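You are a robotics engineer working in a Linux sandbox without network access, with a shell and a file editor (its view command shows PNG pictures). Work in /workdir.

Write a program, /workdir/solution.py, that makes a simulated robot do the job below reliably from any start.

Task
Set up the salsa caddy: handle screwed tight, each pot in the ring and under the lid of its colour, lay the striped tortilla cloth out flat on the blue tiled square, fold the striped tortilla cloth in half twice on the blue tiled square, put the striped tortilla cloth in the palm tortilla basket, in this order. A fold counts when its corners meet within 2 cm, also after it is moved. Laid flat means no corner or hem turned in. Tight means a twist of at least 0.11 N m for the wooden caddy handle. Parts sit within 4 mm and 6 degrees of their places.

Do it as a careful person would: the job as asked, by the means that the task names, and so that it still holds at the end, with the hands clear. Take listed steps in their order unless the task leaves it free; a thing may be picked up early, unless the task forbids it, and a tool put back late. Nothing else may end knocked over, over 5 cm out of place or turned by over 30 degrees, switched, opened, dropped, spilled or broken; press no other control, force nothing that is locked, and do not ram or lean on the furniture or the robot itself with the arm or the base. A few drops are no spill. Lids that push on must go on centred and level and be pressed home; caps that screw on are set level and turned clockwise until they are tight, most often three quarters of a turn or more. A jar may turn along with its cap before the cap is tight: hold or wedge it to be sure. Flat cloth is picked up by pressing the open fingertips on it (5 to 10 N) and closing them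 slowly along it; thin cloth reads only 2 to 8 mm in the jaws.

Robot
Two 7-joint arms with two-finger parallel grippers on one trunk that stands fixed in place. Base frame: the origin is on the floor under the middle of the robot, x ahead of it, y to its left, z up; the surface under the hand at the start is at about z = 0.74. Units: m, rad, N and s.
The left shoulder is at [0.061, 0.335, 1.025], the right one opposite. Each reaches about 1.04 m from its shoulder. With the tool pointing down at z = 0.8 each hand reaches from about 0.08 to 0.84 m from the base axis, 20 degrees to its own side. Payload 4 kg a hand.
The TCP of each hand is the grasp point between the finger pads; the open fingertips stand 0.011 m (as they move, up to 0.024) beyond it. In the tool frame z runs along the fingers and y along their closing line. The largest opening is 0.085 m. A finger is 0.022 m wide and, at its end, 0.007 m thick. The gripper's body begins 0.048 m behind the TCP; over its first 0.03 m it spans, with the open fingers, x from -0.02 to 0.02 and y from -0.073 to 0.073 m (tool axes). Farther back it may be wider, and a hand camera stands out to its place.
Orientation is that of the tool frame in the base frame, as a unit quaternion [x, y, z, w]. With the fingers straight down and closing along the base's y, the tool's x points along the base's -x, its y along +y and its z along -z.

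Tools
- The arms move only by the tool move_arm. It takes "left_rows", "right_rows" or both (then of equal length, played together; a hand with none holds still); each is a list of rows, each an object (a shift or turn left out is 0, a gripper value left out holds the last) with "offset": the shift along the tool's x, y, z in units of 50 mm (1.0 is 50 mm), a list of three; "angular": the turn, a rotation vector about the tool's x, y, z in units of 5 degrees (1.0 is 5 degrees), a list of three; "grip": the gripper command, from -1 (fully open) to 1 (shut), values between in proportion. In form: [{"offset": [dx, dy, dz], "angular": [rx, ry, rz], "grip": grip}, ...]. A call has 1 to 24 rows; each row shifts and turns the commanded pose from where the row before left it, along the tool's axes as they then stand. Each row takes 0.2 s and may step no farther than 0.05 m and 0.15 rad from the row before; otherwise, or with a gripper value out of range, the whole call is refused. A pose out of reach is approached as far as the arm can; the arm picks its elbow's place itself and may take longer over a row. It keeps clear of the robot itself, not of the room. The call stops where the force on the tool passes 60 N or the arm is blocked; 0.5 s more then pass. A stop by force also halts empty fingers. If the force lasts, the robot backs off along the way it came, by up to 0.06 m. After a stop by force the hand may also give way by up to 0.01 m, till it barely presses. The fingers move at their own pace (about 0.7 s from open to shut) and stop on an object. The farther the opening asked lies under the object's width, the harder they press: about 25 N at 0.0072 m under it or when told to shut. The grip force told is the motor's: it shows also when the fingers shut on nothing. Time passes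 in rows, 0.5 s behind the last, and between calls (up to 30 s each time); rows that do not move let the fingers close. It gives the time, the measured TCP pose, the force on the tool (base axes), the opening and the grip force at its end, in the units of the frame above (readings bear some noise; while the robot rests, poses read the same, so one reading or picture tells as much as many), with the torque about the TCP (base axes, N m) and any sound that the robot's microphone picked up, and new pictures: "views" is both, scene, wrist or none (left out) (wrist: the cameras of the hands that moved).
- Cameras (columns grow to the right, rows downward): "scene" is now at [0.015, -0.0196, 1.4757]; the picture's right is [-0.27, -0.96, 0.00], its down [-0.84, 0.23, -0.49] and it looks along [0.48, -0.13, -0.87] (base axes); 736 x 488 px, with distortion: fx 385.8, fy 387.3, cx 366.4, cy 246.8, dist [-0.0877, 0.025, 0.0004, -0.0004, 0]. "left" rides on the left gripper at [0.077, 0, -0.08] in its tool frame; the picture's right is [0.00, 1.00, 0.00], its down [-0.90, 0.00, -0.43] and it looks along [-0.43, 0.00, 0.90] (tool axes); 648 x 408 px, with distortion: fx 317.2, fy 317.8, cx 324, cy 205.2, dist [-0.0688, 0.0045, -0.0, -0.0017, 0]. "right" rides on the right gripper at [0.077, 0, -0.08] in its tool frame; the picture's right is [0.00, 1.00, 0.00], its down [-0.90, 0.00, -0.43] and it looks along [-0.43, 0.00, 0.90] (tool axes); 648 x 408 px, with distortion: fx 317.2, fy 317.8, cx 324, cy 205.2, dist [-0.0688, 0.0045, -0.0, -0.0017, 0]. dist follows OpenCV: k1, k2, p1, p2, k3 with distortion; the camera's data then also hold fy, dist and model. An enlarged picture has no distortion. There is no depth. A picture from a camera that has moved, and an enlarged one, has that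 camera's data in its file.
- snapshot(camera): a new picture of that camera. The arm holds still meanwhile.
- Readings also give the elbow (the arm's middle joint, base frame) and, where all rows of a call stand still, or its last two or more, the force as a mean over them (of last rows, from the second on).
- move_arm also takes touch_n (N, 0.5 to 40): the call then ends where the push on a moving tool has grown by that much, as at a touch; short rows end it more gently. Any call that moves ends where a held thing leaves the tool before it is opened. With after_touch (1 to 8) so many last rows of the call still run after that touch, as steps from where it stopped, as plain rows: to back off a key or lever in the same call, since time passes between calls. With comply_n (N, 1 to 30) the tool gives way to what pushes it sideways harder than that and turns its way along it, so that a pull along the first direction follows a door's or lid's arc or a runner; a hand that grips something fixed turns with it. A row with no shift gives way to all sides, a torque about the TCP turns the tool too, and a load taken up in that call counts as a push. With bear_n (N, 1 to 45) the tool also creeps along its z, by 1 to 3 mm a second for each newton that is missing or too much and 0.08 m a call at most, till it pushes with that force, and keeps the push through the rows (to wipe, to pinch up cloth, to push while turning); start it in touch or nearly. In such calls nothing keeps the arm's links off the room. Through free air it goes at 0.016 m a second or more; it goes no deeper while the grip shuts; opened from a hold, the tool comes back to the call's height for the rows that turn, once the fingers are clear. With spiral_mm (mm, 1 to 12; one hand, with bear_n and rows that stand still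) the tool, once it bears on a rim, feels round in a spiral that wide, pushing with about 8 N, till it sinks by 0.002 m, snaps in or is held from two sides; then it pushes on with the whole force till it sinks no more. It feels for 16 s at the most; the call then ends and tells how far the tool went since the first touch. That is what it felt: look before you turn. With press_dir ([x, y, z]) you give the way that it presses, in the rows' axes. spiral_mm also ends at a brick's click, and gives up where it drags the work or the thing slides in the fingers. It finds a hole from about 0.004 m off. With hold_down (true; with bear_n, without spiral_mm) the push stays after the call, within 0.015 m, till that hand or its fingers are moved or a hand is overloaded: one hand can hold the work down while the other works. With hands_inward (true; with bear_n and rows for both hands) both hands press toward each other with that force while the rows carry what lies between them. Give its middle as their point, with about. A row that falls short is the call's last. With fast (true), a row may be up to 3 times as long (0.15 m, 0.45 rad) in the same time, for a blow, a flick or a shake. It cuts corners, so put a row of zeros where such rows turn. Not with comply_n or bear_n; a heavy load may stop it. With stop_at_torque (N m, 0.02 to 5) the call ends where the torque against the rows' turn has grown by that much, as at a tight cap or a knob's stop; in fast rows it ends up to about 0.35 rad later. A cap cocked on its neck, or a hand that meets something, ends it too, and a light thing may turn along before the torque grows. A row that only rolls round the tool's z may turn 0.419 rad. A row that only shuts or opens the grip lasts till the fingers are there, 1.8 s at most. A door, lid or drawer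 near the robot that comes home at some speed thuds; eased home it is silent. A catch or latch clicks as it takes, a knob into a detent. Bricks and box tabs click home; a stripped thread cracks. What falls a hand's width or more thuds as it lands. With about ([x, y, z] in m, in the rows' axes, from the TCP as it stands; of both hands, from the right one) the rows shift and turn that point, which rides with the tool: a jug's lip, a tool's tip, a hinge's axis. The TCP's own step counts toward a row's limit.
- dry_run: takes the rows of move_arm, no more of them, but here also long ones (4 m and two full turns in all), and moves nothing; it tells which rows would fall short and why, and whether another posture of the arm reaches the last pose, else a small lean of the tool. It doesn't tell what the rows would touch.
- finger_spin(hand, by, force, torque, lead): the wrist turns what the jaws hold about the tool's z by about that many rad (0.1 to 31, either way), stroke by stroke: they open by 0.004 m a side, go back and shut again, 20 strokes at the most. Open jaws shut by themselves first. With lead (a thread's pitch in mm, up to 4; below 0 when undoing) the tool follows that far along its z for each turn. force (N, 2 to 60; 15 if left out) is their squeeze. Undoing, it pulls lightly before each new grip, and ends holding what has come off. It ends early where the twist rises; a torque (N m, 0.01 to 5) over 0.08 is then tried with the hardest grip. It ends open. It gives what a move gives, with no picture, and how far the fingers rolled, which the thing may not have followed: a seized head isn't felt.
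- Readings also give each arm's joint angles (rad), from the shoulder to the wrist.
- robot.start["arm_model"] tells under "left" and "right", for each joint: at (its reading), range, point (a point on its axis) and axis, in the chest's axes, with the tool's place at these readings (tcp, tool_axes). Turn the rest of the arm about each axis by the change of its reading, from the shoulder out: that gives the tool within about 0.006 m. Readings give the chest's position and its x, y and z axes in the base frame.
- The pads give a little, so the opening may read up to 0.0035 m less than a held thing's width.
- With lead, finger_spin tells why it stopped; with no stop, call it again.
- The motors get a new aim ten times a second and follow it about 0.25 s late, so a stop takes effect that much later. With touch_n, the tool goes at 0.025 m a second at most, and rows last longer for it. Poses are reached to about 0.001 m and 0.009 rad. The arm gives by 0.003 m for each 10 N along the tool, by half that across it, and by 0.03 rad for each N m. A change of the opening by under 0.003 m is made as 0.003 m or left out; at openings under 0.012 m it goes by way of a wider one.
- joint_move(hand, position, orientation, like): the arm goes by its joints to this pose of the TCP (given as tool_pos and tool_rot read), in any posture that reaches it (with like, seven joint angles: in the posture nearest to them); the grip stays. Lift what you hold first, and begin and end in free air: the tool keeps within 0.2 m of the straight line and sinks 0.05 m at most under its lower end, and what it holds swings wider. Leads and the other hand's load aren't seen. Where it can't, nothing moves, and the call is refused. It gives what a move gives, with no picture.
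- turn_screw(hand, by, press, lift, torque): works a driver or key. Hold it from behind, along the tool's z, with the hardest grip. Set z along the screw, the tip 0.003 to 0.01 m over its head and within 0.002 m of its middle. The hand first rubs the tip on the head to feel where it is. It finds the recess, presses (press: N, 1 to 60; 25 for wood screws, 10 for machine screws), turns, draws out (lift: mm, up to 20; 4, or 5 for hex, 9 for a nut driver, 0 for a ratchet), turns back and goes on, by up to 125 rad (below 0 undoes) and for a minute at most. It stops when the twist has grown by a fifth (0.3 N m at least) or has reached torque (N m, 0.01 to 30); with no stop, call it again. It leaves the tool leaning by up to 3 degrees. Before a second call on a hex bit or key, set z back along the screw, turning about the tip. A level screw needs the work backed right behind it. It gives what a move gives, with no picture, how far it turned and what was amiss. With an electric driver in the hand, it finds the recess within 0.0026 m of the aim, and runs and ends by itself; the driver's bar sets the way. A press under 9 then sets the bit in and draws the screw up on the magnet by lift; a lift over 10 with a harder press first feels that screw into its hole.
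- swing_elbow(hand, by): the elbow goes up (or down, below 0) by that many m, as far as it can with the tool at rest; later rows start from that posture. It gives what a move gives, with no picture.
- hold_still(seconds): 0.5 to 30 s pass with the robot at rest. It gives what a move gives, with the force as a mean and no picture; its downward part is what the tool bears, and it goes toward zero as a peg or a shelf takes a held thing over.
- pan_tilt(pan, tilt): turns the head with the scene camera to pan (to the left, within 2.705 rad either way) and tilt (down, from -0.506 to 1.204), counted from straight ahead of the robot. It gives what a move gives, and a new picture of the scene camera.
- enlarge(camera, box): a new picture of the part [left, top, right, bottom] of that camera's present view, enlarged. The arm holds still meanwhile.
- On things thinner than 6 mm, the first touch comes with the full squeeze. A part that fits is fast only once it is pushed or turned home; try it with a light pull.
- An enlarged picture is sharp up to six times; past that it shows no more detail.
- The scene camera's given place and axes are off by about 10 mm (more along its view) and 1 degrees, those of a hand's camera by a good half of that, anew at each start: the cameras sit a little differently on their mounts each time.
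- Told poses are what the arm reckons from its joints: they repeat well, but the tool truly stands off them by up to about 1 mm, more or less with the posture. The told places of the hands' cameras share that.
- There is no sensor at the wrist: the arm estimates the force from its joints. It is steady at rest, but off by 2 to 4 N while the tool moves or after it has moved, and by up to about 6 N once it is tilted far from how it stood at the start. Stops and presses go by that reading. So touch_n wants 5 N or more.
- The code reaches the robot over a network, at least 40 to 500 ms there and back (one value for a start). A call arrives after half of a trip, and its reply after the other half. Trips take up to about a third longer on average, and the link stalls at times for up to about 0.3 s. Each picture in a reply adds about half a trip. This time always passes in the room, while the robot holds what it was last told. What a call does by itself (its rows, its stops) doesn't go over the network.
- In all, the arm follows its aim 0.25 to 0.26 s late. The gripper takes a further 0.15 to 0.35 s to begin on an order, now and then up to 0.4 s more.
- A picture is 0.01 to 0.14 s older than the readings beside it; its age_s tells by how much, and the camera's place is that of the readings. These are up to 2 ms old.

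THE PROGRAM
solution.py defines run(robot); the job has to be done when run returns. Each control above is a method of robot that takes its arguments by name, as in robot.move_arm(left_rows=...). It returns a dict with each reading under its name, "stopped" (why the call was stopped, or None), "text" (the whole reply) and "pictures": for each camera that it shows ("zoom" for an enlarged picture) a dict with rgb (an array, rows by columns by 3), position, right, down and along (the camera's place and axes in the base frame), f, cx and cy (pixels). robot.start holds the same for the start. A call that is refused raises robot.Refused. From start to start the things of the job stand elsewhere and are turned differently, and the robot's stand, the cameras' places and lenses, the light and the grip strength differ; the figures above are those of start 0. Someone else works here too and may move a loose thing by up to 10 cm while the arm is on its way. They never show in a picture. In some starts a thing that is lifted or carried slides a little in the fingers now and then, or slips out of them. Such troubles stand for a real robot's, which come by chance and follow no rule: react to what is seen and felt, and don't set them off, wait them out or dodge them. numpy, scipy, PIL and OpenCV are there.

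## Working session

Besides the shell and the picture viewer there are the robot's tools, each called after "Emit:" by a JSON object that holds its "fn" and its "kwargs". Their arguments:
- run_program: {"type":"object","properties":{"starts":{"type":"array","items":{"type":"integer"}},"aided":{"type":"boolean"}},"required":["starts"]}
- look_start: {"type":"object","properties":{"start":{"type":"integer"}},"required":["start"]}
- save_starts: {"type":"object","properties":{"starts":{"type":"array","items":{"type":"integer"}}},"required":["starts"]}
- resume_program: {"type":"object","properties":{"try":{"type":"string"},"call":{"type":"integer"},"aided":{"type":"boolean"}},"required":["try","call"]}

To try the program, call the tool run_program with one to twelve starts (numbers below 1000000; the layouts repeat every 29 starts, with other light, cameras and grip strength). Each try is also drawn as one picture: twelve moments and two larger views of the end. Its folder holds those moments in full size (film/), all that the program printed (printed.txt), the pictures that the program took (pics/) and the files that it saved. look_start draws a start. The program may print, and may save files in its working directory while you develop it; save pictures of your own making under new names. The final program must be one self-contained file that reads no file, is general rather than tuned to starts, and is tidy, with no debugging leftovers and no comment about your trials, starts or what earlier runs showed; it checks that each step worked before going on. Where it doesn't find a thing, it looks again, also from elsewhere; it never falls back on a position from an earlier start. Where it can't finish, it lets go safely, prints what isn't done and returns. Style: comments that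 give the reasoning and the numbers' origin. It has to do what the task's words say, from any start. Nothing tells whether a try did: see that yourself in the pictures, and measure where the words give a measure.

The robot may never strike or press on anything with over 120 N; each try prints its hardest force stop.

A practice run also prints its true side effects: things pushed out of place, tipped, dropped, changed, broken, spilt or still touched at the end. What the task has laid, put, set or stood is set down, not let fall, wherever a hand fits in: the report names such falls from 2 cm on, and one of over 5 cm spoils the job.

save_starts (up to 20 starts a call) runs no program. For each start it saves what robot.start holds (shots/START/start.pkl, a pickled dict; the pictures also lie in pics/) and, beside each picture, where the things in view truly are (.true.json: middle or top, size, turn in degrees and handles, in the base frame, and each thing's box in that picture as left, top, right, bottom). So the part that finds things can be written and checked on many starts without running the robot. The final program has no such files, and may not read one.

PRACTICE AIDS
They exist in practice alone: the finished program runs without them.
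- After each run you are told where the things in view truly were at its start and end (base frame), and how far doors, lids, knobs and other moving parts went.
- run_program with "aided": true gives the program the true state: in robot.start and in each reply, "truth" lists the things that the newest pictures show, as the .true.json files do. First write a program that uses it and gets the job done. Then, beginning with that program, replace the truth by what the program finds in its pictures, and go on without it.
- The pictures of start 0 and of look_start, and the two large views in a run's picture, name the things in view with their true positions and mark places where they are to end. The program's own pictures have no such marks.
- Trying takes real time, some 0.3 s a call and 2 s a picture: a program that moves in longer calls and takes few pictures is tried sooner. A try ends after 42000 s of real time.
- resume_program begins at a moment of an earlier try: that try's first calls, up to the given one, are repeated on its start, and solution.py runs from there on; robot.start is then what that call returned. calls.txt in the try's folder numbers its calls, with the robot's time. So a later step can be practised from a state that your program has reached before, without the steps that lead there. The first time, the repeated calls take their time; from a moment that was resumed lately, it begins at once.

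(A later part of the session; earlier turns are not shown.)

```bash
cd /workdir/dev; cat src/00_head.py src/20_motion.py src/90_main.py
```

```text
"""Set up the salsa caddy, then spread, fold and put away the tortilla cloth."""
import contextlib
import functools
import itertools

import cv2
import numpy as np
from scipy import ndimage
from scipy.optimize import least_squares
from scipy.spatial.transform import Rotation

cv2.setNumThreads(1)

TABLE = 0.74                # height of the work top, from the task
UP = np.array([0.0, 0.0, 1.0])
HANDS = ("left", "right")
SIDE = {"left": 1, "right": -1}


class Trouble(Exception):
    """A step did not work; the message says what was seen or felt."""


class Slipped(Trouble):
    """What a hand held has left it."""


class FellShort(Trouble):
    """An arm did not get all the way to a pose."""


# ---------------------------------------------------------------- geometry

def unit(v):
    v = np.asarray(v, float)
    return v / np.maximum(np.linalg.norm(v, axis=-1, keepdims=True), 1e-12)


def dist(a, b):
    """Distance in the plane of the table."""
    return float(np.hypot(a[0] - b[0], a[1] - b[1]))


def heading(v):
    return float(np.arctan2(v[1], v[0]))


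def toward(angle):
    return np.array([np.cos(angle), np.sin(angle)])


def wrap(angle, period=2 * np.pi):
    return (angle + period / 2) % period - period / 2


def above(xy, height):
    """The point that stands `height` over the table at xy."""
    xy = np.asarray(xy, float)[..., :2]
    return np.concatenate([xy, np.full(xy.shape[:-1] + (1,), TABLE + height)], axis=-1)


def turned(rotvec):
    return Rotation.from_rotvec(rotvec).as_matrix()


def rotvec_of(matrix):
    return Rotation.from_matrix(matrix).as_rotvec()


def swing(a, b):
    """Rotation vector of the shortest turn that takes direction a to b."""
    axis = np.cross(a, b)
    return unit(axis) * np.arctan2(np.linalg.norm(axis), np.dot(a, b))


class Frame:
    """A place and a turn on the table."""

    def __init__(self, centre, yaw=0.0):
        self.centre, self.yaw = np.array(centre[:2], float), float(yaw)
        self.axes = np.array([toward(yaw), toward(yaw + np.pi / 2)])

    def world(self, local):
        return self.centre + np.asarray(local, float) @ self.axes

    def local(self, point):
        return (np.asarray(point, float)[..., :2] - self.centre) @ self.axes.T


class Chart:
    """A map of a part of the table: rows run along the frame's x, columns along its y."""

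    def __init__(self, frame, x_range, y_range, cell):
        self.frame, self.cell = frame, cell
        self.origin = np.array([x_range[0], y_range[0]])
        grid = np.meshgrid(np.arange(*x_range, cell), np.arange(*y_range, cell), indexing="ij")
        self.xy = frame.world(np.stack(grid, axis=-1)).astype(np.float32)

    def point(self, row_col):
        return self.frame.world(self.origin + np.asarray(row_col, float) * self.cell)

    def index(self, point):
        return (self.frame.local(point) - self.origin) / self.cell

    def read(self, layer, points):
        """Values of a layer of this chart at points of the table; 0 outside it."""
        where = np.moveaxis(self.index(points), -1, 0)
        return ndimage.map_coordinates(layer.astype(np.float32, copy=False), where, order=1)


def disc(radius):
    return cv2.getStructuringElement(cv2.MORPH_ELLIPSE, (2 * radius + 1, 2 * radius + 1))


def opened(mask, radius):
    return cv2.morphologyEx(mask.astype(np.uint8), cv2.MORPH_OPEN, disc(radius)) > 0


def closed(mask, radius):
    return cv2.morphologyEx(mask.astype(np.uint8), cv2.MORPH_CLOSE, disc(radius)) > 0


def grown(mask, radius):
    return cv2.dilate(mask.astype(np.uint8), disc(radius)) > 0


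def main_blob(mask, weight=None):
    """The connected part of a mask that holds the most weight (the most cells, if none)."""
    labels, count = ndimage.label(mask)
    if count == 0:
        return mask
    sums = ndimage.sum(mask if weight is None else weight, labels, np.arange(1, count + 1))
    return labels == 1 + np.argmax(sums)


def outline(mask):
    """(row, column) points round the largest blob of a mask."""
    contours, _ = cv2.findContours(mask.astype(np.uint8), cv2.RETR_EXTERNAL, cv2.CHAIN_APPROX_NONE)
    return max(contours, key=cv2.contourArea)[:, 0, ::-1]


def bounding_box(points, near_yaw=0.0):
    """Smallest rectangle round points: its frame (within 45 degrees of near_yaw) and its sides."""
    _, _, angle = cv2.minAreaRect(np.asarray(points * 1000, np.float32))
    frame = Frame((0, 0), near_yaw + wrap(np.radians(angle) - near_yaw, np.pi / 2))
    local = frame.local(points)
    low, high = local.min(axis=0), local.max(axis=0)
    return Frame(frame.world((low + high) / 2), frame.yaw), high - low


# ---------------------------------------------------------------- arms

OPEN = 0.085                # largest opening of a gripper
ROW_TIME = 0.2
CAMERA_AT = np.array([0.077, 0.0, -0.08])       # a hand's camera, in its tool frame
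SHOULDER = {hand: np.array([0.06, 0.33 * SIDE[hand], 1.025]) for hand in HANDS}
WRIST_BACK = 0.31           # from the TCP back to the wrist's bend (arm_model)
WRIST_RANGE = (0.26, 0.725)     # from the shoulder: the elbow's ends give 0.243 and 0.735


def pointing_down(yaw, lean=(0, 0, 0)):
    """Tool orientation with the fingers down and closing across the direction `yaw`. The camera
    stands on the side opposite to `yaw` and looks that way. `lean` is a further rotation vector."""
    return turned(lean) @ turned(yaw * UP) @ np.diag([-1.0, 1.0, -1.0])


def fingertips(opening):
    """How far the fingertips stand beyond the TCP: they swing on 57 mm links, from 0.024 m shut
    to 0.011 m open."""
    return 0.024 - 0.057 + np.sqrt(0.057 ** 2 - ((opening - 0.012) / 2) ** 2)


def yaw_and_lean(rot):
    lean = swing(-UP, rot[:, 2])
    return heading(-(turned(-lean) @ rot)[:, 0]), lean


def wrist_turn(hand, pos, yaw):
    """About how far from the middle of its range (+-3.05) the last joint stands at this yaw."""
    return wrap(yaw - np.pi - heading(np.asarray(pos)[:2] - SHOULDER[hand][:2]))


def within_reach(hand, place, rot, carried=(0, 0, 0), level_jaws=False):
    """The pose that has the tool's point `carried` at `place`, leaning from `rot` only as far as
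    the arm's reach demands. With level_jaws it leans about the closing line, so that both
    fingertips stay at one height."""
    axis = rot[:, 1] if level_jaws else unit(np.cross(place - SHOULDER[hand], UP))
    angles = np.arange(-90, 91) * 0.01
    rots = turned(angles[:, None] * axis) @ rot
    reach = np.linalg.norm(place - rots @ np.add(carried, (0, 0, WRIST_BACK)) - SHOULDER[hand], axis=1)
    best = rots[np.argmin(1000 * np.abs(reach - np.clip(reach, *WRIST_RANGE)) + np.abs(angles))]
    return place - best @ carried, best


def reaching(hand, pos, yaw, lean=(0, 0, 0)):
    return within_reach(hand, pos, pointing_down(yaw, lean))


def looking(hand, eye, yaw=np.pi, lean=(0, 0, 0)):
    """The pose that puts the hand's camera at `eye`. Tipped by 0.25 rad, the part of its picture
    that the fingers leave free is centred on what lies straight below; `lean` turns it from there."""
    return within_reach(hand, eye, pointing_down(yaw, lean) @ turned([0, 0.25, 0]), CAMERA_AT)


class Leg:
    """One straight stretch of a move. poses: {hand: (position, orientation) or None to stay};
    opening: of those hands' jaws, set at once, or (from, to) to go there evenly."""

    def __init__(self, poses, speed=0.22, opening=None, rows=1):
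        self.poses, self.speed, self.opening, self.rows = poses, speed, opening, rows


class Rig:
    """The robot's controls, in terms of poses in the base frame."""

    def __init__(self, robot):
        self.robot, self.state = robot, robot.start
        self.mounts = {camera: np.zeros(6) for camera in ("scene",) + HANDS}
        self.head = robot.start["pictures"].get("scene")

    def call(self, control, **arguments):
        try:
            reply = getattr(self.robot, control)(**arguments)
        except self.robot.Refused as refusal:
            raise Trouble(f"{control} was refused: {refusal}") from None
        if "left_tool_pos" in reply:
            self.state = reply
        return reply

    def pos(self, hand):
        return np.array(self.state[f"{hand}_tool_pos"])

    def rot(self, hand):
        return Rotation.from_quat(self.state[f"{hand}_tool_rot"]).as_matrix()

    def opening(self, hand):
        return self.state[f"{hand}_opening"]

    def force(self, hand):
        return np.array(self.state.get(f"{hand}_mean force", self.state[f"{hand}_ft_force"]))

    def shifted(self, hand, shift):
        return self.pos(hand) + shift, self.rot(hand)

    def raised(self, hand, height):
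        """The present pose, moved up to `height` over the table if it is lower."""
        return self.shifted(hand, UP * max(0.0, TABLE + height - self.pos(hand)[2]))

    def rows(self, legs):
        """The rows of move_arm for these legs. Position, yaw and lean change evenly, and the yaw
        goes the way round that stays within the last joint's range."""
        hands = [hand for hand in HANDS if any(hand in leg.poses for leg in legs)]
        rows, now = {hand: [] for hand in hands}, {}
        for hand in hands:
            pos, (yaw, lean) = self.pos(hand), yaw_and_lean(self.rot(hand))
            by_joint = np.pi + heading(pos - SHOULDER[hand]) - SIDE[hand] * self.state[f"{hand}_joint angles"][6]
            now[hand] = np.concatenate([pos, [by_joint + wrap(yaw - by_joint)], lean])
        for leg in legs:
            goal, count = dict(now), leg.rows
            for hand, pose in leg.poses.items():
                if pose is None:
                    continue
                yaw, lean = yaw_and_lean(pose[1])
                middle = np.pi + heading(pose[0] - SHOULDER[hand])
                yaw = now[hand][3] + wrap(yaw - now[hand][3])
                if abs(yaw - middle) > np.pi and abs(yaw - now[hand][3]) > 0.3:
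                    yaw = middle + wrap(yaw - middle)
                goal[hand] = np.concatenate([pose[0], [yaw], lean])
                change = goal[hand] - now[hand]
                # The wrist keeps to the speed too: a quick lean swings the elbow, and the tool strays.
                way = max(np.linalg.norm(change[:3]), WRIST_BACK * np.linalg.norm(change[4:]))
                count = max(count, way / (leg.speed * ROW_TIME), np.linalg.norm(change[3:]) / 0.13)     # 0.15 rad is allowed
            count = int(np.ceil(count))
            for hand in hands:
                steps = np.linspace(now[hand], goal[hand], count + 1)
                for number, (a, b) in enumerate(zip(steps, steps[1:]), 1):
                    rot = pointing_down(a[3], a[4:])
                    row = {"offset": (rot.T @ (b[:3] - a[:3]) / 0.05).tolist(),
                           "angular": (rotvec_of(rot.T @ pointing_down(b[3], b[4:])) / np.radians(5)).tolist()}
                    if leg.opening is not None and hand in leg.poses:
                        first, last = np.broadcast_to(leg.opening, 2)
                        width = first + (last - first) * number / count
                        row["grip"] = float(np.clip(1 - 2 * width / OPEN, -1, 1))
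                    rows[hand].append(row)
            now = goal
        return rows

    def move(self, *legs, **options):
        """Run the legs. Returns whether a stop that was asked for (touch_n, stop_at_torque)
        ended them; any other stop, or a pose out of reach, raises Trouble."""
        rows = self.rows(legs)
        for first in range(0, len(next(iter(rows.values()))), 24):
            reply = self.call("move_arm", **{f"{hand}_rows": part[first:first + 24] for hand, part in rows.items()},
                              **options)
            if reply["stopped"] and "asked" in reply["stopped"]:
                return True
            if reply["stopped"]:
                raise (Slipped if "left the tool" in reply["stopped"] else Trouble)(reply["stopped"])
            if "out of reach" in reply["text"]:
                raise FellShort("a pose was out of reach")
        return False

    def go(self, hand, pose=None, speed=0.22, opening=None, rows=1, **options):
        return self.move(Leg({hand: pose}, speed, opening, rows), **options)

    def home(self, hand):
        """High up beside the work, the elbow straight up, the last joint in mid-range."""
        if self.pos(hand)[2] < TABLE + 0.22:
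            self.go(hand, reaching(hand, above(self.pos(hand), 0.24), *yaw_and_lean(self.rot(hand))))
        self.call("joint_move", hand=hand, position=[0.46, 0.40 * SIDE[hand], TABLE + 0.31],
                  orientation=Rotation.from_matrix(pointing_down(np.pi)).as_quat().tolist(),
                  like=[-0.17, 0.27, 0.0, 1.55, 0.0, 1.3, 0.17])

    def unwind(self, hand):
        """Work close to the shoulder winds the first joints up toward their ends; undo that."""
        angles = self.state[f"{hand}_joint angles"]
        if abs(angles[0]) > 1.5 or abs(angles[2]) > 0.7:
            self.home(hand)

    def snap(self, camera):
        return View(self.call("snapshot", camera=camera)["pictures"][camera], camera, self.mounts[camera])

    def look_from(self, hand, xy, height, yaw=np.pi, lean=(0, 0, 0)):
        """The view of a hand's camera from this place, or from as near to it as the arm gets."""
        with contextlib.suppress(FellShort):
            self.go(hand, looking(hand, above(xy, height), yaw, lean), opening=OPEN)
        return self.snap(hand)

    def turn_head(self, xy):
        """Aim the scene camera, which stands 0.74 m over the table, at a point on it."""
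        tilt = min(np.arctan2(0.74, np.hypot(*xy[:2])), 1.2)
        self.head = self.call("pan_tilt", pan=heading(xy), tilt=float(tilt))["pictures"]["scene"]
        return View(self.head, "scene", self.mounts["scene"])

    def zoom(self, xy, radius):
        """The scene camera's enlarged view of the table within `radius` of xy."""
        ring = above(xy[:2] + radius * toward(np.arange(8) * np.pi / 4).T, 0.02)
        pixels = View(self.head, "scene", self.mounts["scene"]).project(ring)
        size = np.array(self.head["rgb"].shape[1::-1])
        low, high = np.clip(pixels.min(axis=0), 0, size - 60), np.clip(pixels.max(axis=0), 60, size)
        box = [int(value) for value in (*low, *high)]
        return View(self.call("enlarge", camera="scene", box=box)["pictures"]["zoom"], "scene", self.mounts["scene"])


# ---------------------------------------------------------------- the job

def find_workplace(rig):
    """Find the tiled square with the head, then use its stars to calibrate all three cameras."""
    for hand in HANDS:
        rig.home(hand)
    for aim in ((0.5, 0.0), (0.5, 0.25), (0.5, -0.25), (0.8, 0.0)):
        square = find_square(rig.turn_head(np.array(aim)))
        if square:
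            break
    else:
        raise Trouble("the blue tiled square was not seen")
    rig.turn_head(square.world((0, 0.05)))
    views = [rig.zoom(square.centre, 0.25)]
    for hand in HANDS:
        views += [rig.look_from(hand, square.world((x, y * SIDE[hand])), height, np.pi + turn * SIDE[hand])
                  for x, y, height, turn in ((0, 0.03, 0.4, 1.57), (0, 0.15, 0.36, 0), (0.04, 0, 0.3, 0),
                                             (0, -0.15, 0.36, 0), (0, 0, 0.4, -1.57))]
        rig.home(hand)
    square, rig.mounts = calibrate(views, square)
    return square


def persist(step, *arguments, tries=4):
    """Run a step, which looks anew each time, until it works."""
    for left in range(tries - 1, -1, -1):
        try:
            return step(*arguments)
        except Trouble as trouble:
            print(f"{step.__name__}: {trouble}")
            if not left:
                raise


def run(robot):
    rig = Rig(robot)
    undone = ["handle", *(f"{colour} {kind}" for kind in ("pot", "lid") for colour in COLOURS), "cloth"]
    try:
        square = persist(find_workplace, rig)
        caddy = Caddy(rig, square)
        persist(caddy.mount_handle)
        undone.remove("handle")
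        for colour, kind in itertools.product(persist(caddy.order), ("pot", "lid")):
            persist(caddy.place, kind, colour)
            undone.remove(f"{colour} {kind}")
        rig.home(caddy.hand)
        persist(ClothJob(rig, square, caddy.layout.stud).do)
        undone.remove("cloth")
    except Trouble:
        print("Not done:", ", ".join(undone))
    for hand in HANDS:
        rig.go(hand, opening=OPEN)
        rig.home(hand)
```

```bash
cd /workdir/dev; cat src/40_caddy.py; cat ../runs/079_start177/out.txt | head -60
```

```text
# ---------------------------------------------------------------- setting up the caddy

# For each kind of part: its width in the jaws, the opening to come down with, and the TCP's height
# over its foot. The pads then cover a pot's upright wall, a lid's knob and the handle's head.
GRASP = {"pot": (0.057, 0.072, 0.040), "lid": (0.016, 0.036, 0.040), "handle": (0.028, 0.05, 0.104)}
# How far over its seat a part may stop and yet have gone in. The handle's bore takes the stud from
# 1.2 mm off and sinks from 14 to 5 mm, where the thread begins; rims stop a pot at 12, a lid at 6 mm.
SUNK = {"handle": 0.009, "pot": 0.003, "lid": 0.003}
TIGHT = 0.16                # N m: the task's 0.11, and more than the reading's noise on top
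BRIM_TILT = 0.19            # pots are filled to 5 mm under a brim of 25 mm radius
WRIST_LIMIT = 2.7           # of the last joint's 3.05 rad


def room_for_hand(angle):
    """How far from the mounted handle the tool's axis must stay, by the angle between its yaw and
    the way to the handle: first the hand's flat back faces it, then its knuckles, then its camera."""
    return np.interp(np.abs(wrap(angle)), [0.5, 1.2, np.pi], [0.062, 0.11, 0.14])


class Caddy:
    """Builds the caddy with the right hand, on whose side all its parts lie."""

    hand = "right"

    def __init__(self, rig, square):
        self.rig, self.square = rig, square
        self.layout, self.lidded = None, set()
        self.held = None        # the part in the jaws, in the tool's frame
        self.brimful = set()    # pots that leaned so far that their contents stand at the brim

    def survey(self):
        """Look over the table right of the square; if that fails, again from higher and wider."""
        close = [(x, y, 0.33) for x, y in ((-0.08, -0.1), (-0.1, -0.3), (-0.08, -0.5), (0.12, -0.44), (0.03, -0.3),
                                           (0.12, -0.16))]
        wide = [(x, y, 0.42) for x, y in ((0.1, 0.0), (-0.1, 0.0), (-0.05, -0.2), (-0.12, -0.4), (-0.05, -0.6),
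                                          (0.14, -0.55), (0.16, -0.38), (0.14, -0.22))]
        for stations in (close, wide):
            self.rig.unwind(self.hand)
            views = [self.rig.look_from(self.hand, self.square.world((x, y)), height) for x, y, height in stations]
            try:
                self.layout = Layout(views, Chart(self.square, (-0.26, 0.34), (-0.68, 0.12), 0.0025), self.lidded)
                return self.layout
            except Trouble:
                if stations is wide:
                    raise

    def look_closer(self, part):
        """Fit a leaning or badly seen part again, from three sides of its own axis."""
        rim, views = part.at(PROFILE[part.kind][0][1]), []
        self.rig.unwind(self.hand)
        for side in OUTWARD[::20]:
            way = unit(part.axis * [0.6, 0.6, 1] + [*0.25 * side, 0])
            x, y, _ = rim + 0.26 * way / way[2]     # nearer than x = 0.29 the arm meets the trunk
            views.append(self.rig.look_from(self.hand, (max(x, 0.29), y), 0.31, lean=swing(UP, way) / 2))
        closer = fit_leaning(views, part.kind, part.colour, rim)
        note("closer", part, closer)
        if closer.support < 0.5:
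            raise Trouble(f"the {part} was not made out")
        part.foot, part.axis = closer.foot, closer.axis

    def confirm(self, part):
        """Make sure by a new picture that nobody has moved the part since it was found."""
        again = fit_part([self.rig.snap(self.hand)], part, (0.005, 0.003, 0.002), (0.3, 0.3, *UPRIGHT[2:]))
        note("stands", part, again.support, dist(again.foot, part.foot))
        if again.support < 0.3 or dist(again.foot, part.foot) > 0.004:
            raise Trouble(f"the {part} is no longer where it was seen")

    def confirm_base(self):
        """The same for the base, whose rings the hand hides: there must be stone just inside its
        edge and none just outside. That holds on 0.8 of it, or on under 0.45 if it is 25 mm off."""
        view = self.rig.snap(self.hand)
        grey = tint(cv2.GaussianBlur(view.rgb, (0, 0), 1.5), "grey")
        inner, outer = (view.project(above(self.layout.stud[:2] + (BASE_RADIUS + margin) * OUTWARD, PLATE))
                        for margin in (-0.006, 0.009))
        clear = view.shows(outer) & (outer[:, 1] < FINGER_OUTLINE[:, 1].min())
        borne_out = clear & (view.at_pixels(inner, grey) > view.at_pixels(outer, grey) + 0.1)
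        note("base", borne_out.sum(), clear.sum())
        if borne_out.sum() <= 0.58 * clear.sum():
            raise Trouble("the base is no longer where it was seen")

    def grasp_yaw(self, part, wanted):
        """The yaw that keeps the fingers clearest of the part's neighbours and of the low side of a
        leaning pot, and the camera clear of the handle; among equally good ones, the nearest to
        the wrist turn that is wanted."""
        def merit(turn):
            closing = toward(middle + turn + np.pi / 2)
            fingers = [part.at(0.03)[:2] + side * (GRASP[part.kind][1] / 2 + 0.008) * closing for side in (-1, 1)]
            room = [dist(finger, place) - radius for finger in fingers
                    for place, radius, top in self.layout.obstacles(part) if TABLE + top > part.at(0.015)[2]]
            to_handle = self.layout.stud - part.at(0.12)
            room.append(np.hypot(*to_handle[:2]) - room_for_hand(middle + turn - heading(to_handle)))
            return ((0 if part.kind == "handle" else min(min(room), 0.03)) - 0.002 * abs(turn - wanted)
                    - 0.03 * abs(closing @ part.axis[:2]) * (part.kind == "pot"))

        middle = np.pi + heading(part.foot - SHOULDER[self.hand])
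        return middle + max(np.arange(-2.2, 2.21, 0.1), key=merit)

    def pick(self, part, wanted_turn=0.0):
        """Take a part along its own axis, and right it slowly, so that nothing slops over."""
        rig, hand = self.rig, self.hand
        width, opening, height = GRASP[part.kind]
        if part.kind != "handle" and (part.tilt > 0.1 or part.support < 0.7):
            self.look_closer(part)
        rig.unwind(hand)
        yaw = self.grasp_yaw(part, wanted_turn)
        lean = swing(UP, part.axis) * (part.tilt > 0.1)     # less than 6 degrees is the fit's noise
        pos, rot = reaching(hand, part.at(height), yaw, lean)
        near = pos - 0.045 * rot[:, 2]
        rig.move(Leg({hand: reaching(hand, above(near, 0.2), yaw)}, opening=OPEN),
                 Leg({hand: within_reach(hand, near, rot)}))
        self.confirm(part)
        rig.move(Leg({hand: None}, opening=opening), Leg({hand: (pos + 0.02 * part.axis, rot)}, 0.06))
        if rig.go(hand, (pos, rot), 0.025, touch_n=8):
            raise Trouble(f"the fingers met something on the way to the {part}")
        rig.move(Leg({hand: None}, opening=(opening, width), rows=3), Leg({hand: None}, opening=0))
        if abs(rig.opening(hand) - width) > 0.005:
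            raise Trouble(f"the jaws read {rig.opening(hand):.3f} m, not the width of the {part}")
        # The pads centre and align the part along their closing line, the tool's y.
        axis = unit(rig.rot(hand).T @ turned(lean) @ UP * [1, 0, 1])
        middle = rig.rot(hand).T @ (part.at(height) - rig.pos(hand)) * [1, 0, 1]
        self.held = Part(part.kind, part.colour, middle - height * axis, axis)
        rig.move(*(Leg({hand: self.holding_at(part.foot + lift * UP, yaw)}, 0.03) for lift in (0.009, 0.02)))
        if part.kind == "pot" and part.tilt > BRIM_TILT:
            self.brimful.add(part.colour)
            if part.colour == "white":      # stiff cream stays heaped till it is tipped 30 degrees back
                back, foot = turned(-0.56 * unit(lean)) @ UP, part.foot + 0.04 * UP
                rig.move(*(Leg({hand: self.holding_at(foot, yaw, axis)}, 0.04, rows=rows)
                           for axis, rows in ((UP, 1), (back, 1), (back, 20), (UP, 1))))

    def held_now(self):
        pos, rot, held = self.rig.pos(self.hand), self.rig.rot(self.hand), self.held
        return Part(held.kind, held.colour, pos + rot @ held.foot, rot @ held.axis)

    def holding_at(self, foot, yaw, axis=UP):
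        """The pose that has the held part along an axis, with its foot at this point."""
        lean = swing(pointing_down(yaw) @ self.held.axis, axis)
        return within_reach(self.hand, foot, pointing_down(yaw, lean), self.held.foot)

    def check_hold(self):
        if abs(self.rig.opening(self.hand) - GRASP[self.held.kind][0]) > 0.008:
            raise Trouble(f"the {self.held} slipped out of the fingers")

    def route(self, part, goal, yaw):
        """Poses that carry the held part to over `goal`: low, but 15 mm clear of what it crosses,
        and round the mounted handle, which is taller than the fingers are long."""
        hand, stud, start = self.hand, self.layout.stud[:2], self.held_now().foot[:2]
        share = np.linspace(0, 1, 13)
        first = wrist_turn(hand, start, yaw_and_lean(self.rig.rot(hand))[0])
        turns = first + (wrist_turn(hand, goal, yaw) - first) * share
        yaws = turns + np.pi + np.linspace(*(heading(end[:2] - SHOULDER[hand][:2]) for end in (start, goal)), len(share))
        points = np.linspace(start, goal[:2], len(share))
        if part.kind != "handle":
            bearings = heading(start - stud) + wrap(heading(goal[:2] - stud) - heading(start - stud)) * share
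            radii = np.maximum(np.linspace(dist(start, stud), dist(goal, stud), len(share)),
                               room_for_hand(yaws - bearings - np.pi) + 0.004)
            points[1:-1] = (stud + radii[:, None] * toward(bearings).T)[1:-1]
        heights = [max([BOARD] + [top for place, radius, top in self.layout.obstacles(part)
                                  if dist(point, place) < radius + 0.055]) + 0.015 for point in points]
        heights = ndimage.maximum_filter1d(heights, 3)
        heights = np.minimum(np.maximum.accumulate(heights), np.maximum.accumulate(heights[::-1])[::-1])
        return [self.holding_at(above(point, height), angle) for point, height, angle in zip(points, heights, yaws)]

    def follow(self, poses):
        speeds = 0.03 + 0.07 * np.sin(np.linspace(0, np.pi, len(poses)))      # no jolt at either end
        self.rig.move(*(Leg({self.hand: pose}, speed) for pose, speed in zip(poses, speeds)))

    def lower(self, foot, yaw):
        """Lower the held part till it touches; returns how far over `foot` its own foot stopped."""
        self.rig.go(self.hand, self.holding_at(foot - 0.006 * UP, yaw), 0.015, touch_n=6)
        return self.held_now().foot[2] - foot[2]

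    def release(self, kind):
        self.rig.go(self.hand, opening=GRASP[kind][1])
        self.held = None
        pos, rot = self.rig.shifted(self.hand, 0.035 * UP)
        self.rig.move(Leg({self.hand: within_reach(self.hand, pos, rot)}, 0.06),
                      Leg({self.hand: reaching(self.hand, above(pos, 0.2), yaw_and_lean(rot)[0])}, 0.15))

    def bring(self, part, goal, yaw):
        """Carry a part to `goal` and set it in. If that fails, as when it has slid in the fingers,
        put it back."""
        way = []
        try:
            self.pick(part, wrist_turn(self.hand, goal, yaw))
            way = self.route(part, goal, yaw)
            self.follow(way)
            self.check_hold()
            self.confirm_base()
            self.set_in(goal, yaw)
        except Trouble:
            if way and self.rig.opening(self.hand) > GRASP[part.kind][0] - 0.008:
                self.follow(way[::-1])
                self.lower(above(part.foot, 0), yaw_and_lean(way[0][1])[0])
            raise
        finally:
            self.release(part.kind)

    def cover_brimful(self, foot, yaw):
        """Like lower, for the lid of a brimful pot. Stiff cream squirts out under a lid that is
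        pressed, so that one is only entered and left to settle. Thin salsa wells out round a plug
        that creeps in, so those are shut in one short stroke."""
        if self.held.colour == "white":
            self.rig.go(self.hand, self.holding_at(foot + 0.002 * UP, yaw), 0.008)
            return 0.0
        self.rig.go(self.hand, self.holding_at(foot - 0.0045 * UP, yaw), 0.125)
        return self.held_now().foot[2] - foot[2]

    def set_in(self, goal, yaw):
        """Set the held part in at the aim or, if it lands on an edge there, on circles round it."""
        kind = self.held.kind
        put = self.cover_brimful if kind == "lid" and self.held.colour in self.brimful else self.lower
        for offset in [(0, 0), *0.0018 * OUTWARD[::10], *0.0033 * OUTWARD[::5]][:None if kind == "handle" else 7]:
            aim = goal + [*offset, 0]
            self.rig.go(self.hand, self.holding_at(aim + 0.018 * UP, yaw), 0.05)
            gap = put(aim, yaw)
            note("seat", self.held, offset, gap)
            if gap < SUNK[kind]:
                return
            self.rig.go(self.hand, self.rig.shifted(self.hand, 0.013 * UP))
            self.check_hold()
        raise Trouble(f"the {self.held} did not go into its seat")

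    def tighten(self):
        """Spin the handle down its five turns of 1.25 mm thread, and prove the twist."""
        rig, hand = self.rig, self.hand
        _, opening, height = GRASP["handle"]
        pos = self.layout.handle.at(height)
        yaw = np.pi + heading(pos - SHOULDER[hand])
        rig.unwind(hand)
        rig.move(Leg({hand: reaching(hand, above(pos, 0.2), yaw)}, opening=OPEN),
                 Leg({hand: reaching(hand, pos + 0.045 * UP, yaw)}))
        try:
            self.confirm_base()
            rig.go(hand, reaching(hand, pos, yaw), 0.06, opening)
            for _ in range(6):      # a call turns about 15 rad at most
                if rig.call("finger_spin", hand=hand, by=15, force=20, torque=0.16, lead=1.25)["stopped"]:
                    if any(self.twist(angle) > TIGHT for angle in (0.03, 0.06, 0.12)):
                        return self.make_room()
            raise Trouble("the handle did not get tight")
        finally:
            self.release("handle")

    def twist(self, angle):
        """The torque with which the handle resists a small further turn. The reading drifts while
        the arm moves, so it is taken at rest, against the reading once the jaws have let go."""
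        rig, hand = self.rig, self.hand
        rig.go(hand, opening=0)
        rig.go(hand, (rig.pos(hand), turned(-angle * UP) @ rig.rot(hand)), rows=4)
        twisting = rig.state[f"{hand}_moment"][2]
        rig.go(hand, opening=GRASP["handle"][1])
        note("twist", angle, twisting - rig.state[f"{hand}_moment"][2])
        return twisting - rig.state[f"{hand}_moment"][2]

    def make_room(self):
        """If the base crowds the square, or its far ring is beyond an upright hand's reach, lift it
        aside by its handle, by less than the 5 cm allowed."""
        rig, hand, layout = self.rig, self.hand, self.layout

        def lack(shift):
            crowding = self.square.local(layout.stud + shift)[1] + BASE_RADIUS + SQUARE / 2 + 0.03
            beyond = max(dist(ring + shift, SHOULDER[hand]) for ring in layout.rings.values()) - 0.705
            blocked = any(dist(layout.stud + shift, part.foot) < BASE_RADIUS + RIM + 0.01
                          for part in layout.loose.values())
            return max(crowding, 0) + 2 * max(beyond, 0) + (0.1 + 10 * blocked) * np.linalg.norm(shift)

        shift = min((np.append(length * way, 0) for length in (0, 0.022, 0.033, 0.044) for way in OUTWARD), key=lack)
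        if lack(0 * shift) - lack(shift) > 0.01:
            rig.go(hand, opening=0)
            rig.move(*(Leg({hand: rig.shifted(hand, step)}, 0.025) for step in (0.012 * UP, shift + 0.012 * UP, shift)))

    def mount_handle(self):
        if not self.survey().handle_on:
            stud = self.layout.stud
            self.bring(self.layout.handle, stud, np.pi + heading(stud - SHOULDER[self.hand]))
            if not self.survey().handle_on:
                raise Trouble("the handle does not stand on the stud")
        self.tighten()
        self.layout = None

    def order(self):
        """The colours in the order of work. Pots that lean on the board's edge come last, when the
        others are safely shut; among them the steepest, which is nearest to running over, is first."""
        layout = self.survey()
        tilts = {colour: layout.loose.get(("pot", colour), layout.tops[colour]).tilt for colour in COLOURS}
        return sorted(COLOURS, key=lambda colour: (tilts[colour] > BRIM_TILT, -tilts[colour]))

    def place(self, kind, colour):
        """One pot or lid; the survey that checks it also serves the next part."""
        layout = self.layout or self.survey()
        try:
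            if (kind, colour) in layout.loose:
                goal = above(layout.rings[colour], SEAT[kind])
                # The hand's flat back goes toward the handle, as far as the wrist's range allows.
                yaw = heading(layout.stud - goal)
                turn = wrist_turn(self.hand, goal, yaw)
                self.bring(layout.loose[kind, colour], goal, yaw - turn + np.clip(turn, -WRIST_LIMIT, WRIST_LIMIT))
                if kind == "lid":
                    self.lidded.add(colour)
                if (kind, colour) in self.survey().loose:
                    raise Trouble(f"the {colour} {kind} is not seen in its place")
        except Trouble:
            self.layout = None
            raise


  #1 joint_move t=7.7 real=7 {'hand': 'left'} l[0] p=[0.46, 0.3995, 1.0499] F=[-2.0, -2.0, 0.9] Mz=-0.07 o=0.0851 g=0.0 q7=0.183 e=[0.159, 0.3499, 1.4328]  
  #2 joint_move t=14.9 real=14 {'hand': 'right'} r[0] p=[0.4597, -0.3996, 1.0501] F=[0.9, -0.7, -1.2] Mz=0.01 o=0.0851 g=0.0 q7=0.159 e=[0.1559, -0.3559, 1.4339]  
  #3 pan_tilt t=16.1 real=16 {'pan': 0.0, 'tilt': 0.9765826229944627}  
  #4 pan_tilt t=17.5 real=17 {'pan': 0.09030489812822749, 'tilt': 0.967290999904751}  
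  #5 enlarge scene
  #6 move_arm t=21.2 real=21  l[13] p=[0.508, -0.0287, 1.0445] F=[-1.3, -0.5, -0.2] Mz=0.12 o=0.0851 g=0.1 q7=-2.166 e=[0.261, 0.0851, 1.3009]  
  #7 snapshot left
  #8 move_arm t=24.7 real=24  l[13] p=[0.4546, 0.1473, 1.0028] F=[-1.8, -0.4, 0.0] Mz=-0.06 o=0.0851 g=0.0 q7=-0.552 e=[0.128, 0.285, 1.4379]  
  #9 snapshot left
  #10 move_arm t=26.5 real=27  l[4] p=[0.493, -0.005, 0.9426] F=[-2.0, -0.5, 0.6] Mz=0.17 o=0.0851 g=0.0 q7=-0.789 e=[0.203, 0.1741, 1.388]  
  #11 snapshot left
  #12 move_arm t=28.2 real=29  l[4] p=[0.4539, -0.1536, 1.0052] F=[-2.2, 1.2, -0.7] Mz=0.03 o=0.0851 g=0.0 q7=-0.977 e=[0.1961, 0.099, 1.3489]  
  #13 snapshot left
  #14 move_arm t=31.8 real=33  l[13] p=[0.5073, 0.0505, 1.0423] F=[-0.4, 0.6, 1.1] Mz=0.12 o=0.0851 g=0.0 q7=1.08 e=[0.2499, 0.2981, 1.3991]  
  #15 snapshot left
  #16 joint_move t=35.5 real=37 {'hand': 'left'} l[0] p=[0.4597, 0.4007, 1.0507] F=[1.5, -2.3, 0.2] Mz=0.07 o=0.0851 g=0.0 q7=0.18 e=[0.157, 0.352, 1.434]  
  #17 move_arm t=38.8 real=40  r[13] p=[0.5092, 0.0204, 1.0461] F=[-0.2, -1.3, -1.5] Mz=0.02 o=0.0851 g=0.0 q7=-2.155 e=[0.2601, -0.09, 1.3061]  
  #18 snapshot right
  #19 move_arm t=42.5 real=44  r[13] p=[0.4535, -0.1543, 1.0022] F=[-0.2, -0.5, -1.3] Mz=0.11 o=0.0851 g=0.0 q7=-0.527 e=[0.126, -0.288, 1.4382]  
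  #20 snapshot right
  #21 move_arm t=45.0 real=46  r[4] p=[0.4932, -0.0052, 0.944] F=[1.2, -0.3, -1.3] Mz=0.07 o=0.0851 g=0.1 q7=-0.759 e=[0.2019, -0.18, 1.3919]  
  #22 snapshot right
  #23 move_arm t=46.8 real=49  r[4] p=[0.4532, 0.1475, 1.0028] F=[0.3, -2.2, -0.9] Mz=0.21 o=0.0851 g=0.0 q7=-0.97 e=[0.193, -0.1029, 1.3541]  
  #24 snapshot right
  #25 move_arm t=50.6 real=52  r[13] p=[0.5088, -0.0593, 1.044] F=[1.8, 0.9, -0.8] Mz=0.1 o=0.0851 g=0.0 q7=1.094 e=[0.2471, -0.297, 1.4]  
  #26 snapshot right
  #27 joint_move t=55.1 real=57 {'hand': 'right'} r[0] p=[0.4601, -0.3998, 1.0502] F=[0.7, -0.7, -0.8] Mz=0.07 o=0.0851 g=0.0 q7=0.176 e=[0.1571, -0.353, 1.4341]  
  #28 move_arm t=61.5 real=66  r[7] p=[0.3795, -0.1211, 0.9736] F=[-0.8, -0.4, -1.9] Mz=0.09 o=0.0851 g=0.0 q7=-0.902 e=[0.117, -0.3099, 1.441]  
  #29 snapshot right
  #30 move_arm t=64.5 real=69  r[5] p=[0.3587, -0.3182, 0.9731] F=[0.3, -0.4, -1.3] Mz=0.06 o=0.0851 g=0.1 q7=-0.056 e=[0.0179, -0.338, 1.4432]  
  #31 snapshot right
  #32 move_arm t=66.4 real=72  r[5] p=[0.3802, -0.5207, 0.9738] F=[0.9, -1.1, -1.1] Mz=0.11 o=0.0851 g=0.1 q7=0.89 e=[0.1042, -0.348, 1.443]  
  #33 snapshot right
  #34 move_arm t=69.1 real=75  r[5] p=[0.5792, -0.4597, 0.9722] F=[0.5, -1.2, -1.4] Mz=0.1 o=0.0851 g=0.1 q7=0.499 e=[0.2422, -0.3441, 1.404]  
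  #35 snapshot right
  #36 move_arm t=70.9 real=77  r[4] p=[0.4905, -0.3188, 0.9738] F=[1.4, -1.5, -2.0] Mz=0.01 o=0.0851 g=0.1 q7=0.068 e=[0.1442, -0.3079, 1.4371]  
  #37 snapshot right
  #38 move_arm t=72.6 real=79  r[4] p=[0.58, -0.1788, 0.9732] F=[-0.1, -0.3, -0.3] Mz=0.13 o=0.0851 g=0.1 q7=-0.225 e=[0.2231, -0.2379, 1.402]  
  #39 snapshot right
NOTE layout stud [-0.9  1. ] 0.88 | 0.69 | 1.00 H 0.68 loose rl0.99 rp1.00 gl0.81 gp0.96 wp0.94 wl1.00
  #40 move_arm t=81.9 real=107  r[9] p=[0.4545, -0.4943, 0.8967] F=[-0.5, -0.2, -0.3] Mz=0.05 o=0.0851 g=0.9 q7=0.255 e=[0.252, -0.352, 1.3982]  
  #41 snapshot right
NOTE stands brown handle s0.68 t0/0 e[0.1 2.  0.8] 0.7333 0.0006
  #42 move_arm t=84.2 real=110  r[3] p=[0.4552, -0.4926, 0.8729] F=[-0.2, -0.7, -1.1] Mz=0.12 o=0.0504 g=0.2 q7=0.271 e=[0.266, -0.3549, 1.3909]  
  #43 move_arm t=86.7 real=112 {'touch_n': 8} r[5] p=[0.4564, -0.4924, 0.8528] F=[-0.6, -1.0, -0.3] Mz=-0.03 o=0.0504 g=0.0 q7=0.278 e=[0.2781, -0.3569, 1.384]  
  #44 move_arm t=89.2 real=115  r[4] p=[0.4563, -0.4923, 0.8528] F=[-0.8, -1.2, 0.0] Mz=-0.04 o=0.0277 g=44.9 q7=0.279 e=[0.2781, -0.3569, 1.384]  
  #45 move_arm t=90.6 real=117  r[4] p=[0.4553, -0.4932, 0.8728] F=[-0.1, -0.7, -1.4] Mz=-0.01 o=0.0277 g=40.4 q7=0.26 e=[0.2658, -0.353, 1.3909]  
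  #46 move_arm t=96.3 real=124  r[24] p=[0.5838, -0.3949, 0.8917] F=[0.2, 0.2, -0.9] Mz=0.08 o=0.0277 g=44.5 q7=0.18 e=[0.321, -0.314, 1.355]  
  #47 move_arm t=99.1 real=128  r[11] p=[0.647, -0.3512, 0.8928] F=[-2.3, -7.4, 1.0] Mz=0.07 o=0.0277 g=44.8 q7=0.152 e=[0.3591, -0.294, 1.318]  
  #48 snapshot right
NOTE base 39 39
  #49 move_arm t=100.5 real=131  r[2] p=[0.6498, -0.3425, 0.8812] F=[-1.0, -1.6, 2.0] Mz=0.12 o=0.0277 g=44.6 q7=0.183 e=[0.3641, -0.3019, 1.3141]  
  #50 move_arm t=101.9 real=133 {'touch_n': 6} r[9] p=[0.6504, -0.3414, 0.8808] F=[0.6, -0.8, -0.4] Mz=0.15 o=0.0277 g=45.1 q7=0.178 e=[0.3639, -0.3, 1.3142] stopped in row 4 (right hand): the force on the tool changed by as much as was asked; the commanded pose now lies on the row's line, as far along as the tool got 
NOTE seat brown handle (0, 0) 0.0189
  #51 move_arm t=102.8 real=134  r[1] p=[0.6495, -0.3415, 0.8934] F=[0.2, -0.4, -2.9] Mz=-0.01 o=0.0277 g=45.1 q7=0.175 e=[0.3602, -0.3012, 1.319]  
  #52 move_arm t=103.9 real=135  r[2] p=[0.6506, -0.3471, 0.8806] F=[0.1, -0.6, -1.2] Mz=0.11 o=0.0277 g=45.1 q7=0.157 e=[0.3649, -0.297, 1.313]  
  #53 move_arm t=105.1 real=137 {'touch_n': 6} r[9] p=[0.6516, -0.3469, 0.8806] F=[0.5, -0.6, -1.0] Mz=0.12 o=0.0277 g=44.5 q7=0.157 e=[0.3659, -0.2971, 1.3118] stopped in row 3 (right hand): the force on the tool changed by as much as was asked; the commanded pose now lies on the row's line, as far along as the tool got 
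NOTE seat brown handle [0.0018 0.    ] 0.0186
  #54 move_arm t=106.0 real=138  r[1] p=[0.6515, -0.347, 0.8932] F=[0.0, -1.6, -1.2] Mz=0.02 o=0.0277 g=44.8 q7=0.152 e=[0.362, -0.297, 1.316]  
  #55 move_arm t=107.1 real=140  r[2] p=[0.6506, -0.3467, 0.8855] F=[0.2, -1.6, 5.9] Mz=0.11 o=0.0277 g=44.2 q7=0.159 e=[0.3631, -0.2979, 1.315]  
```

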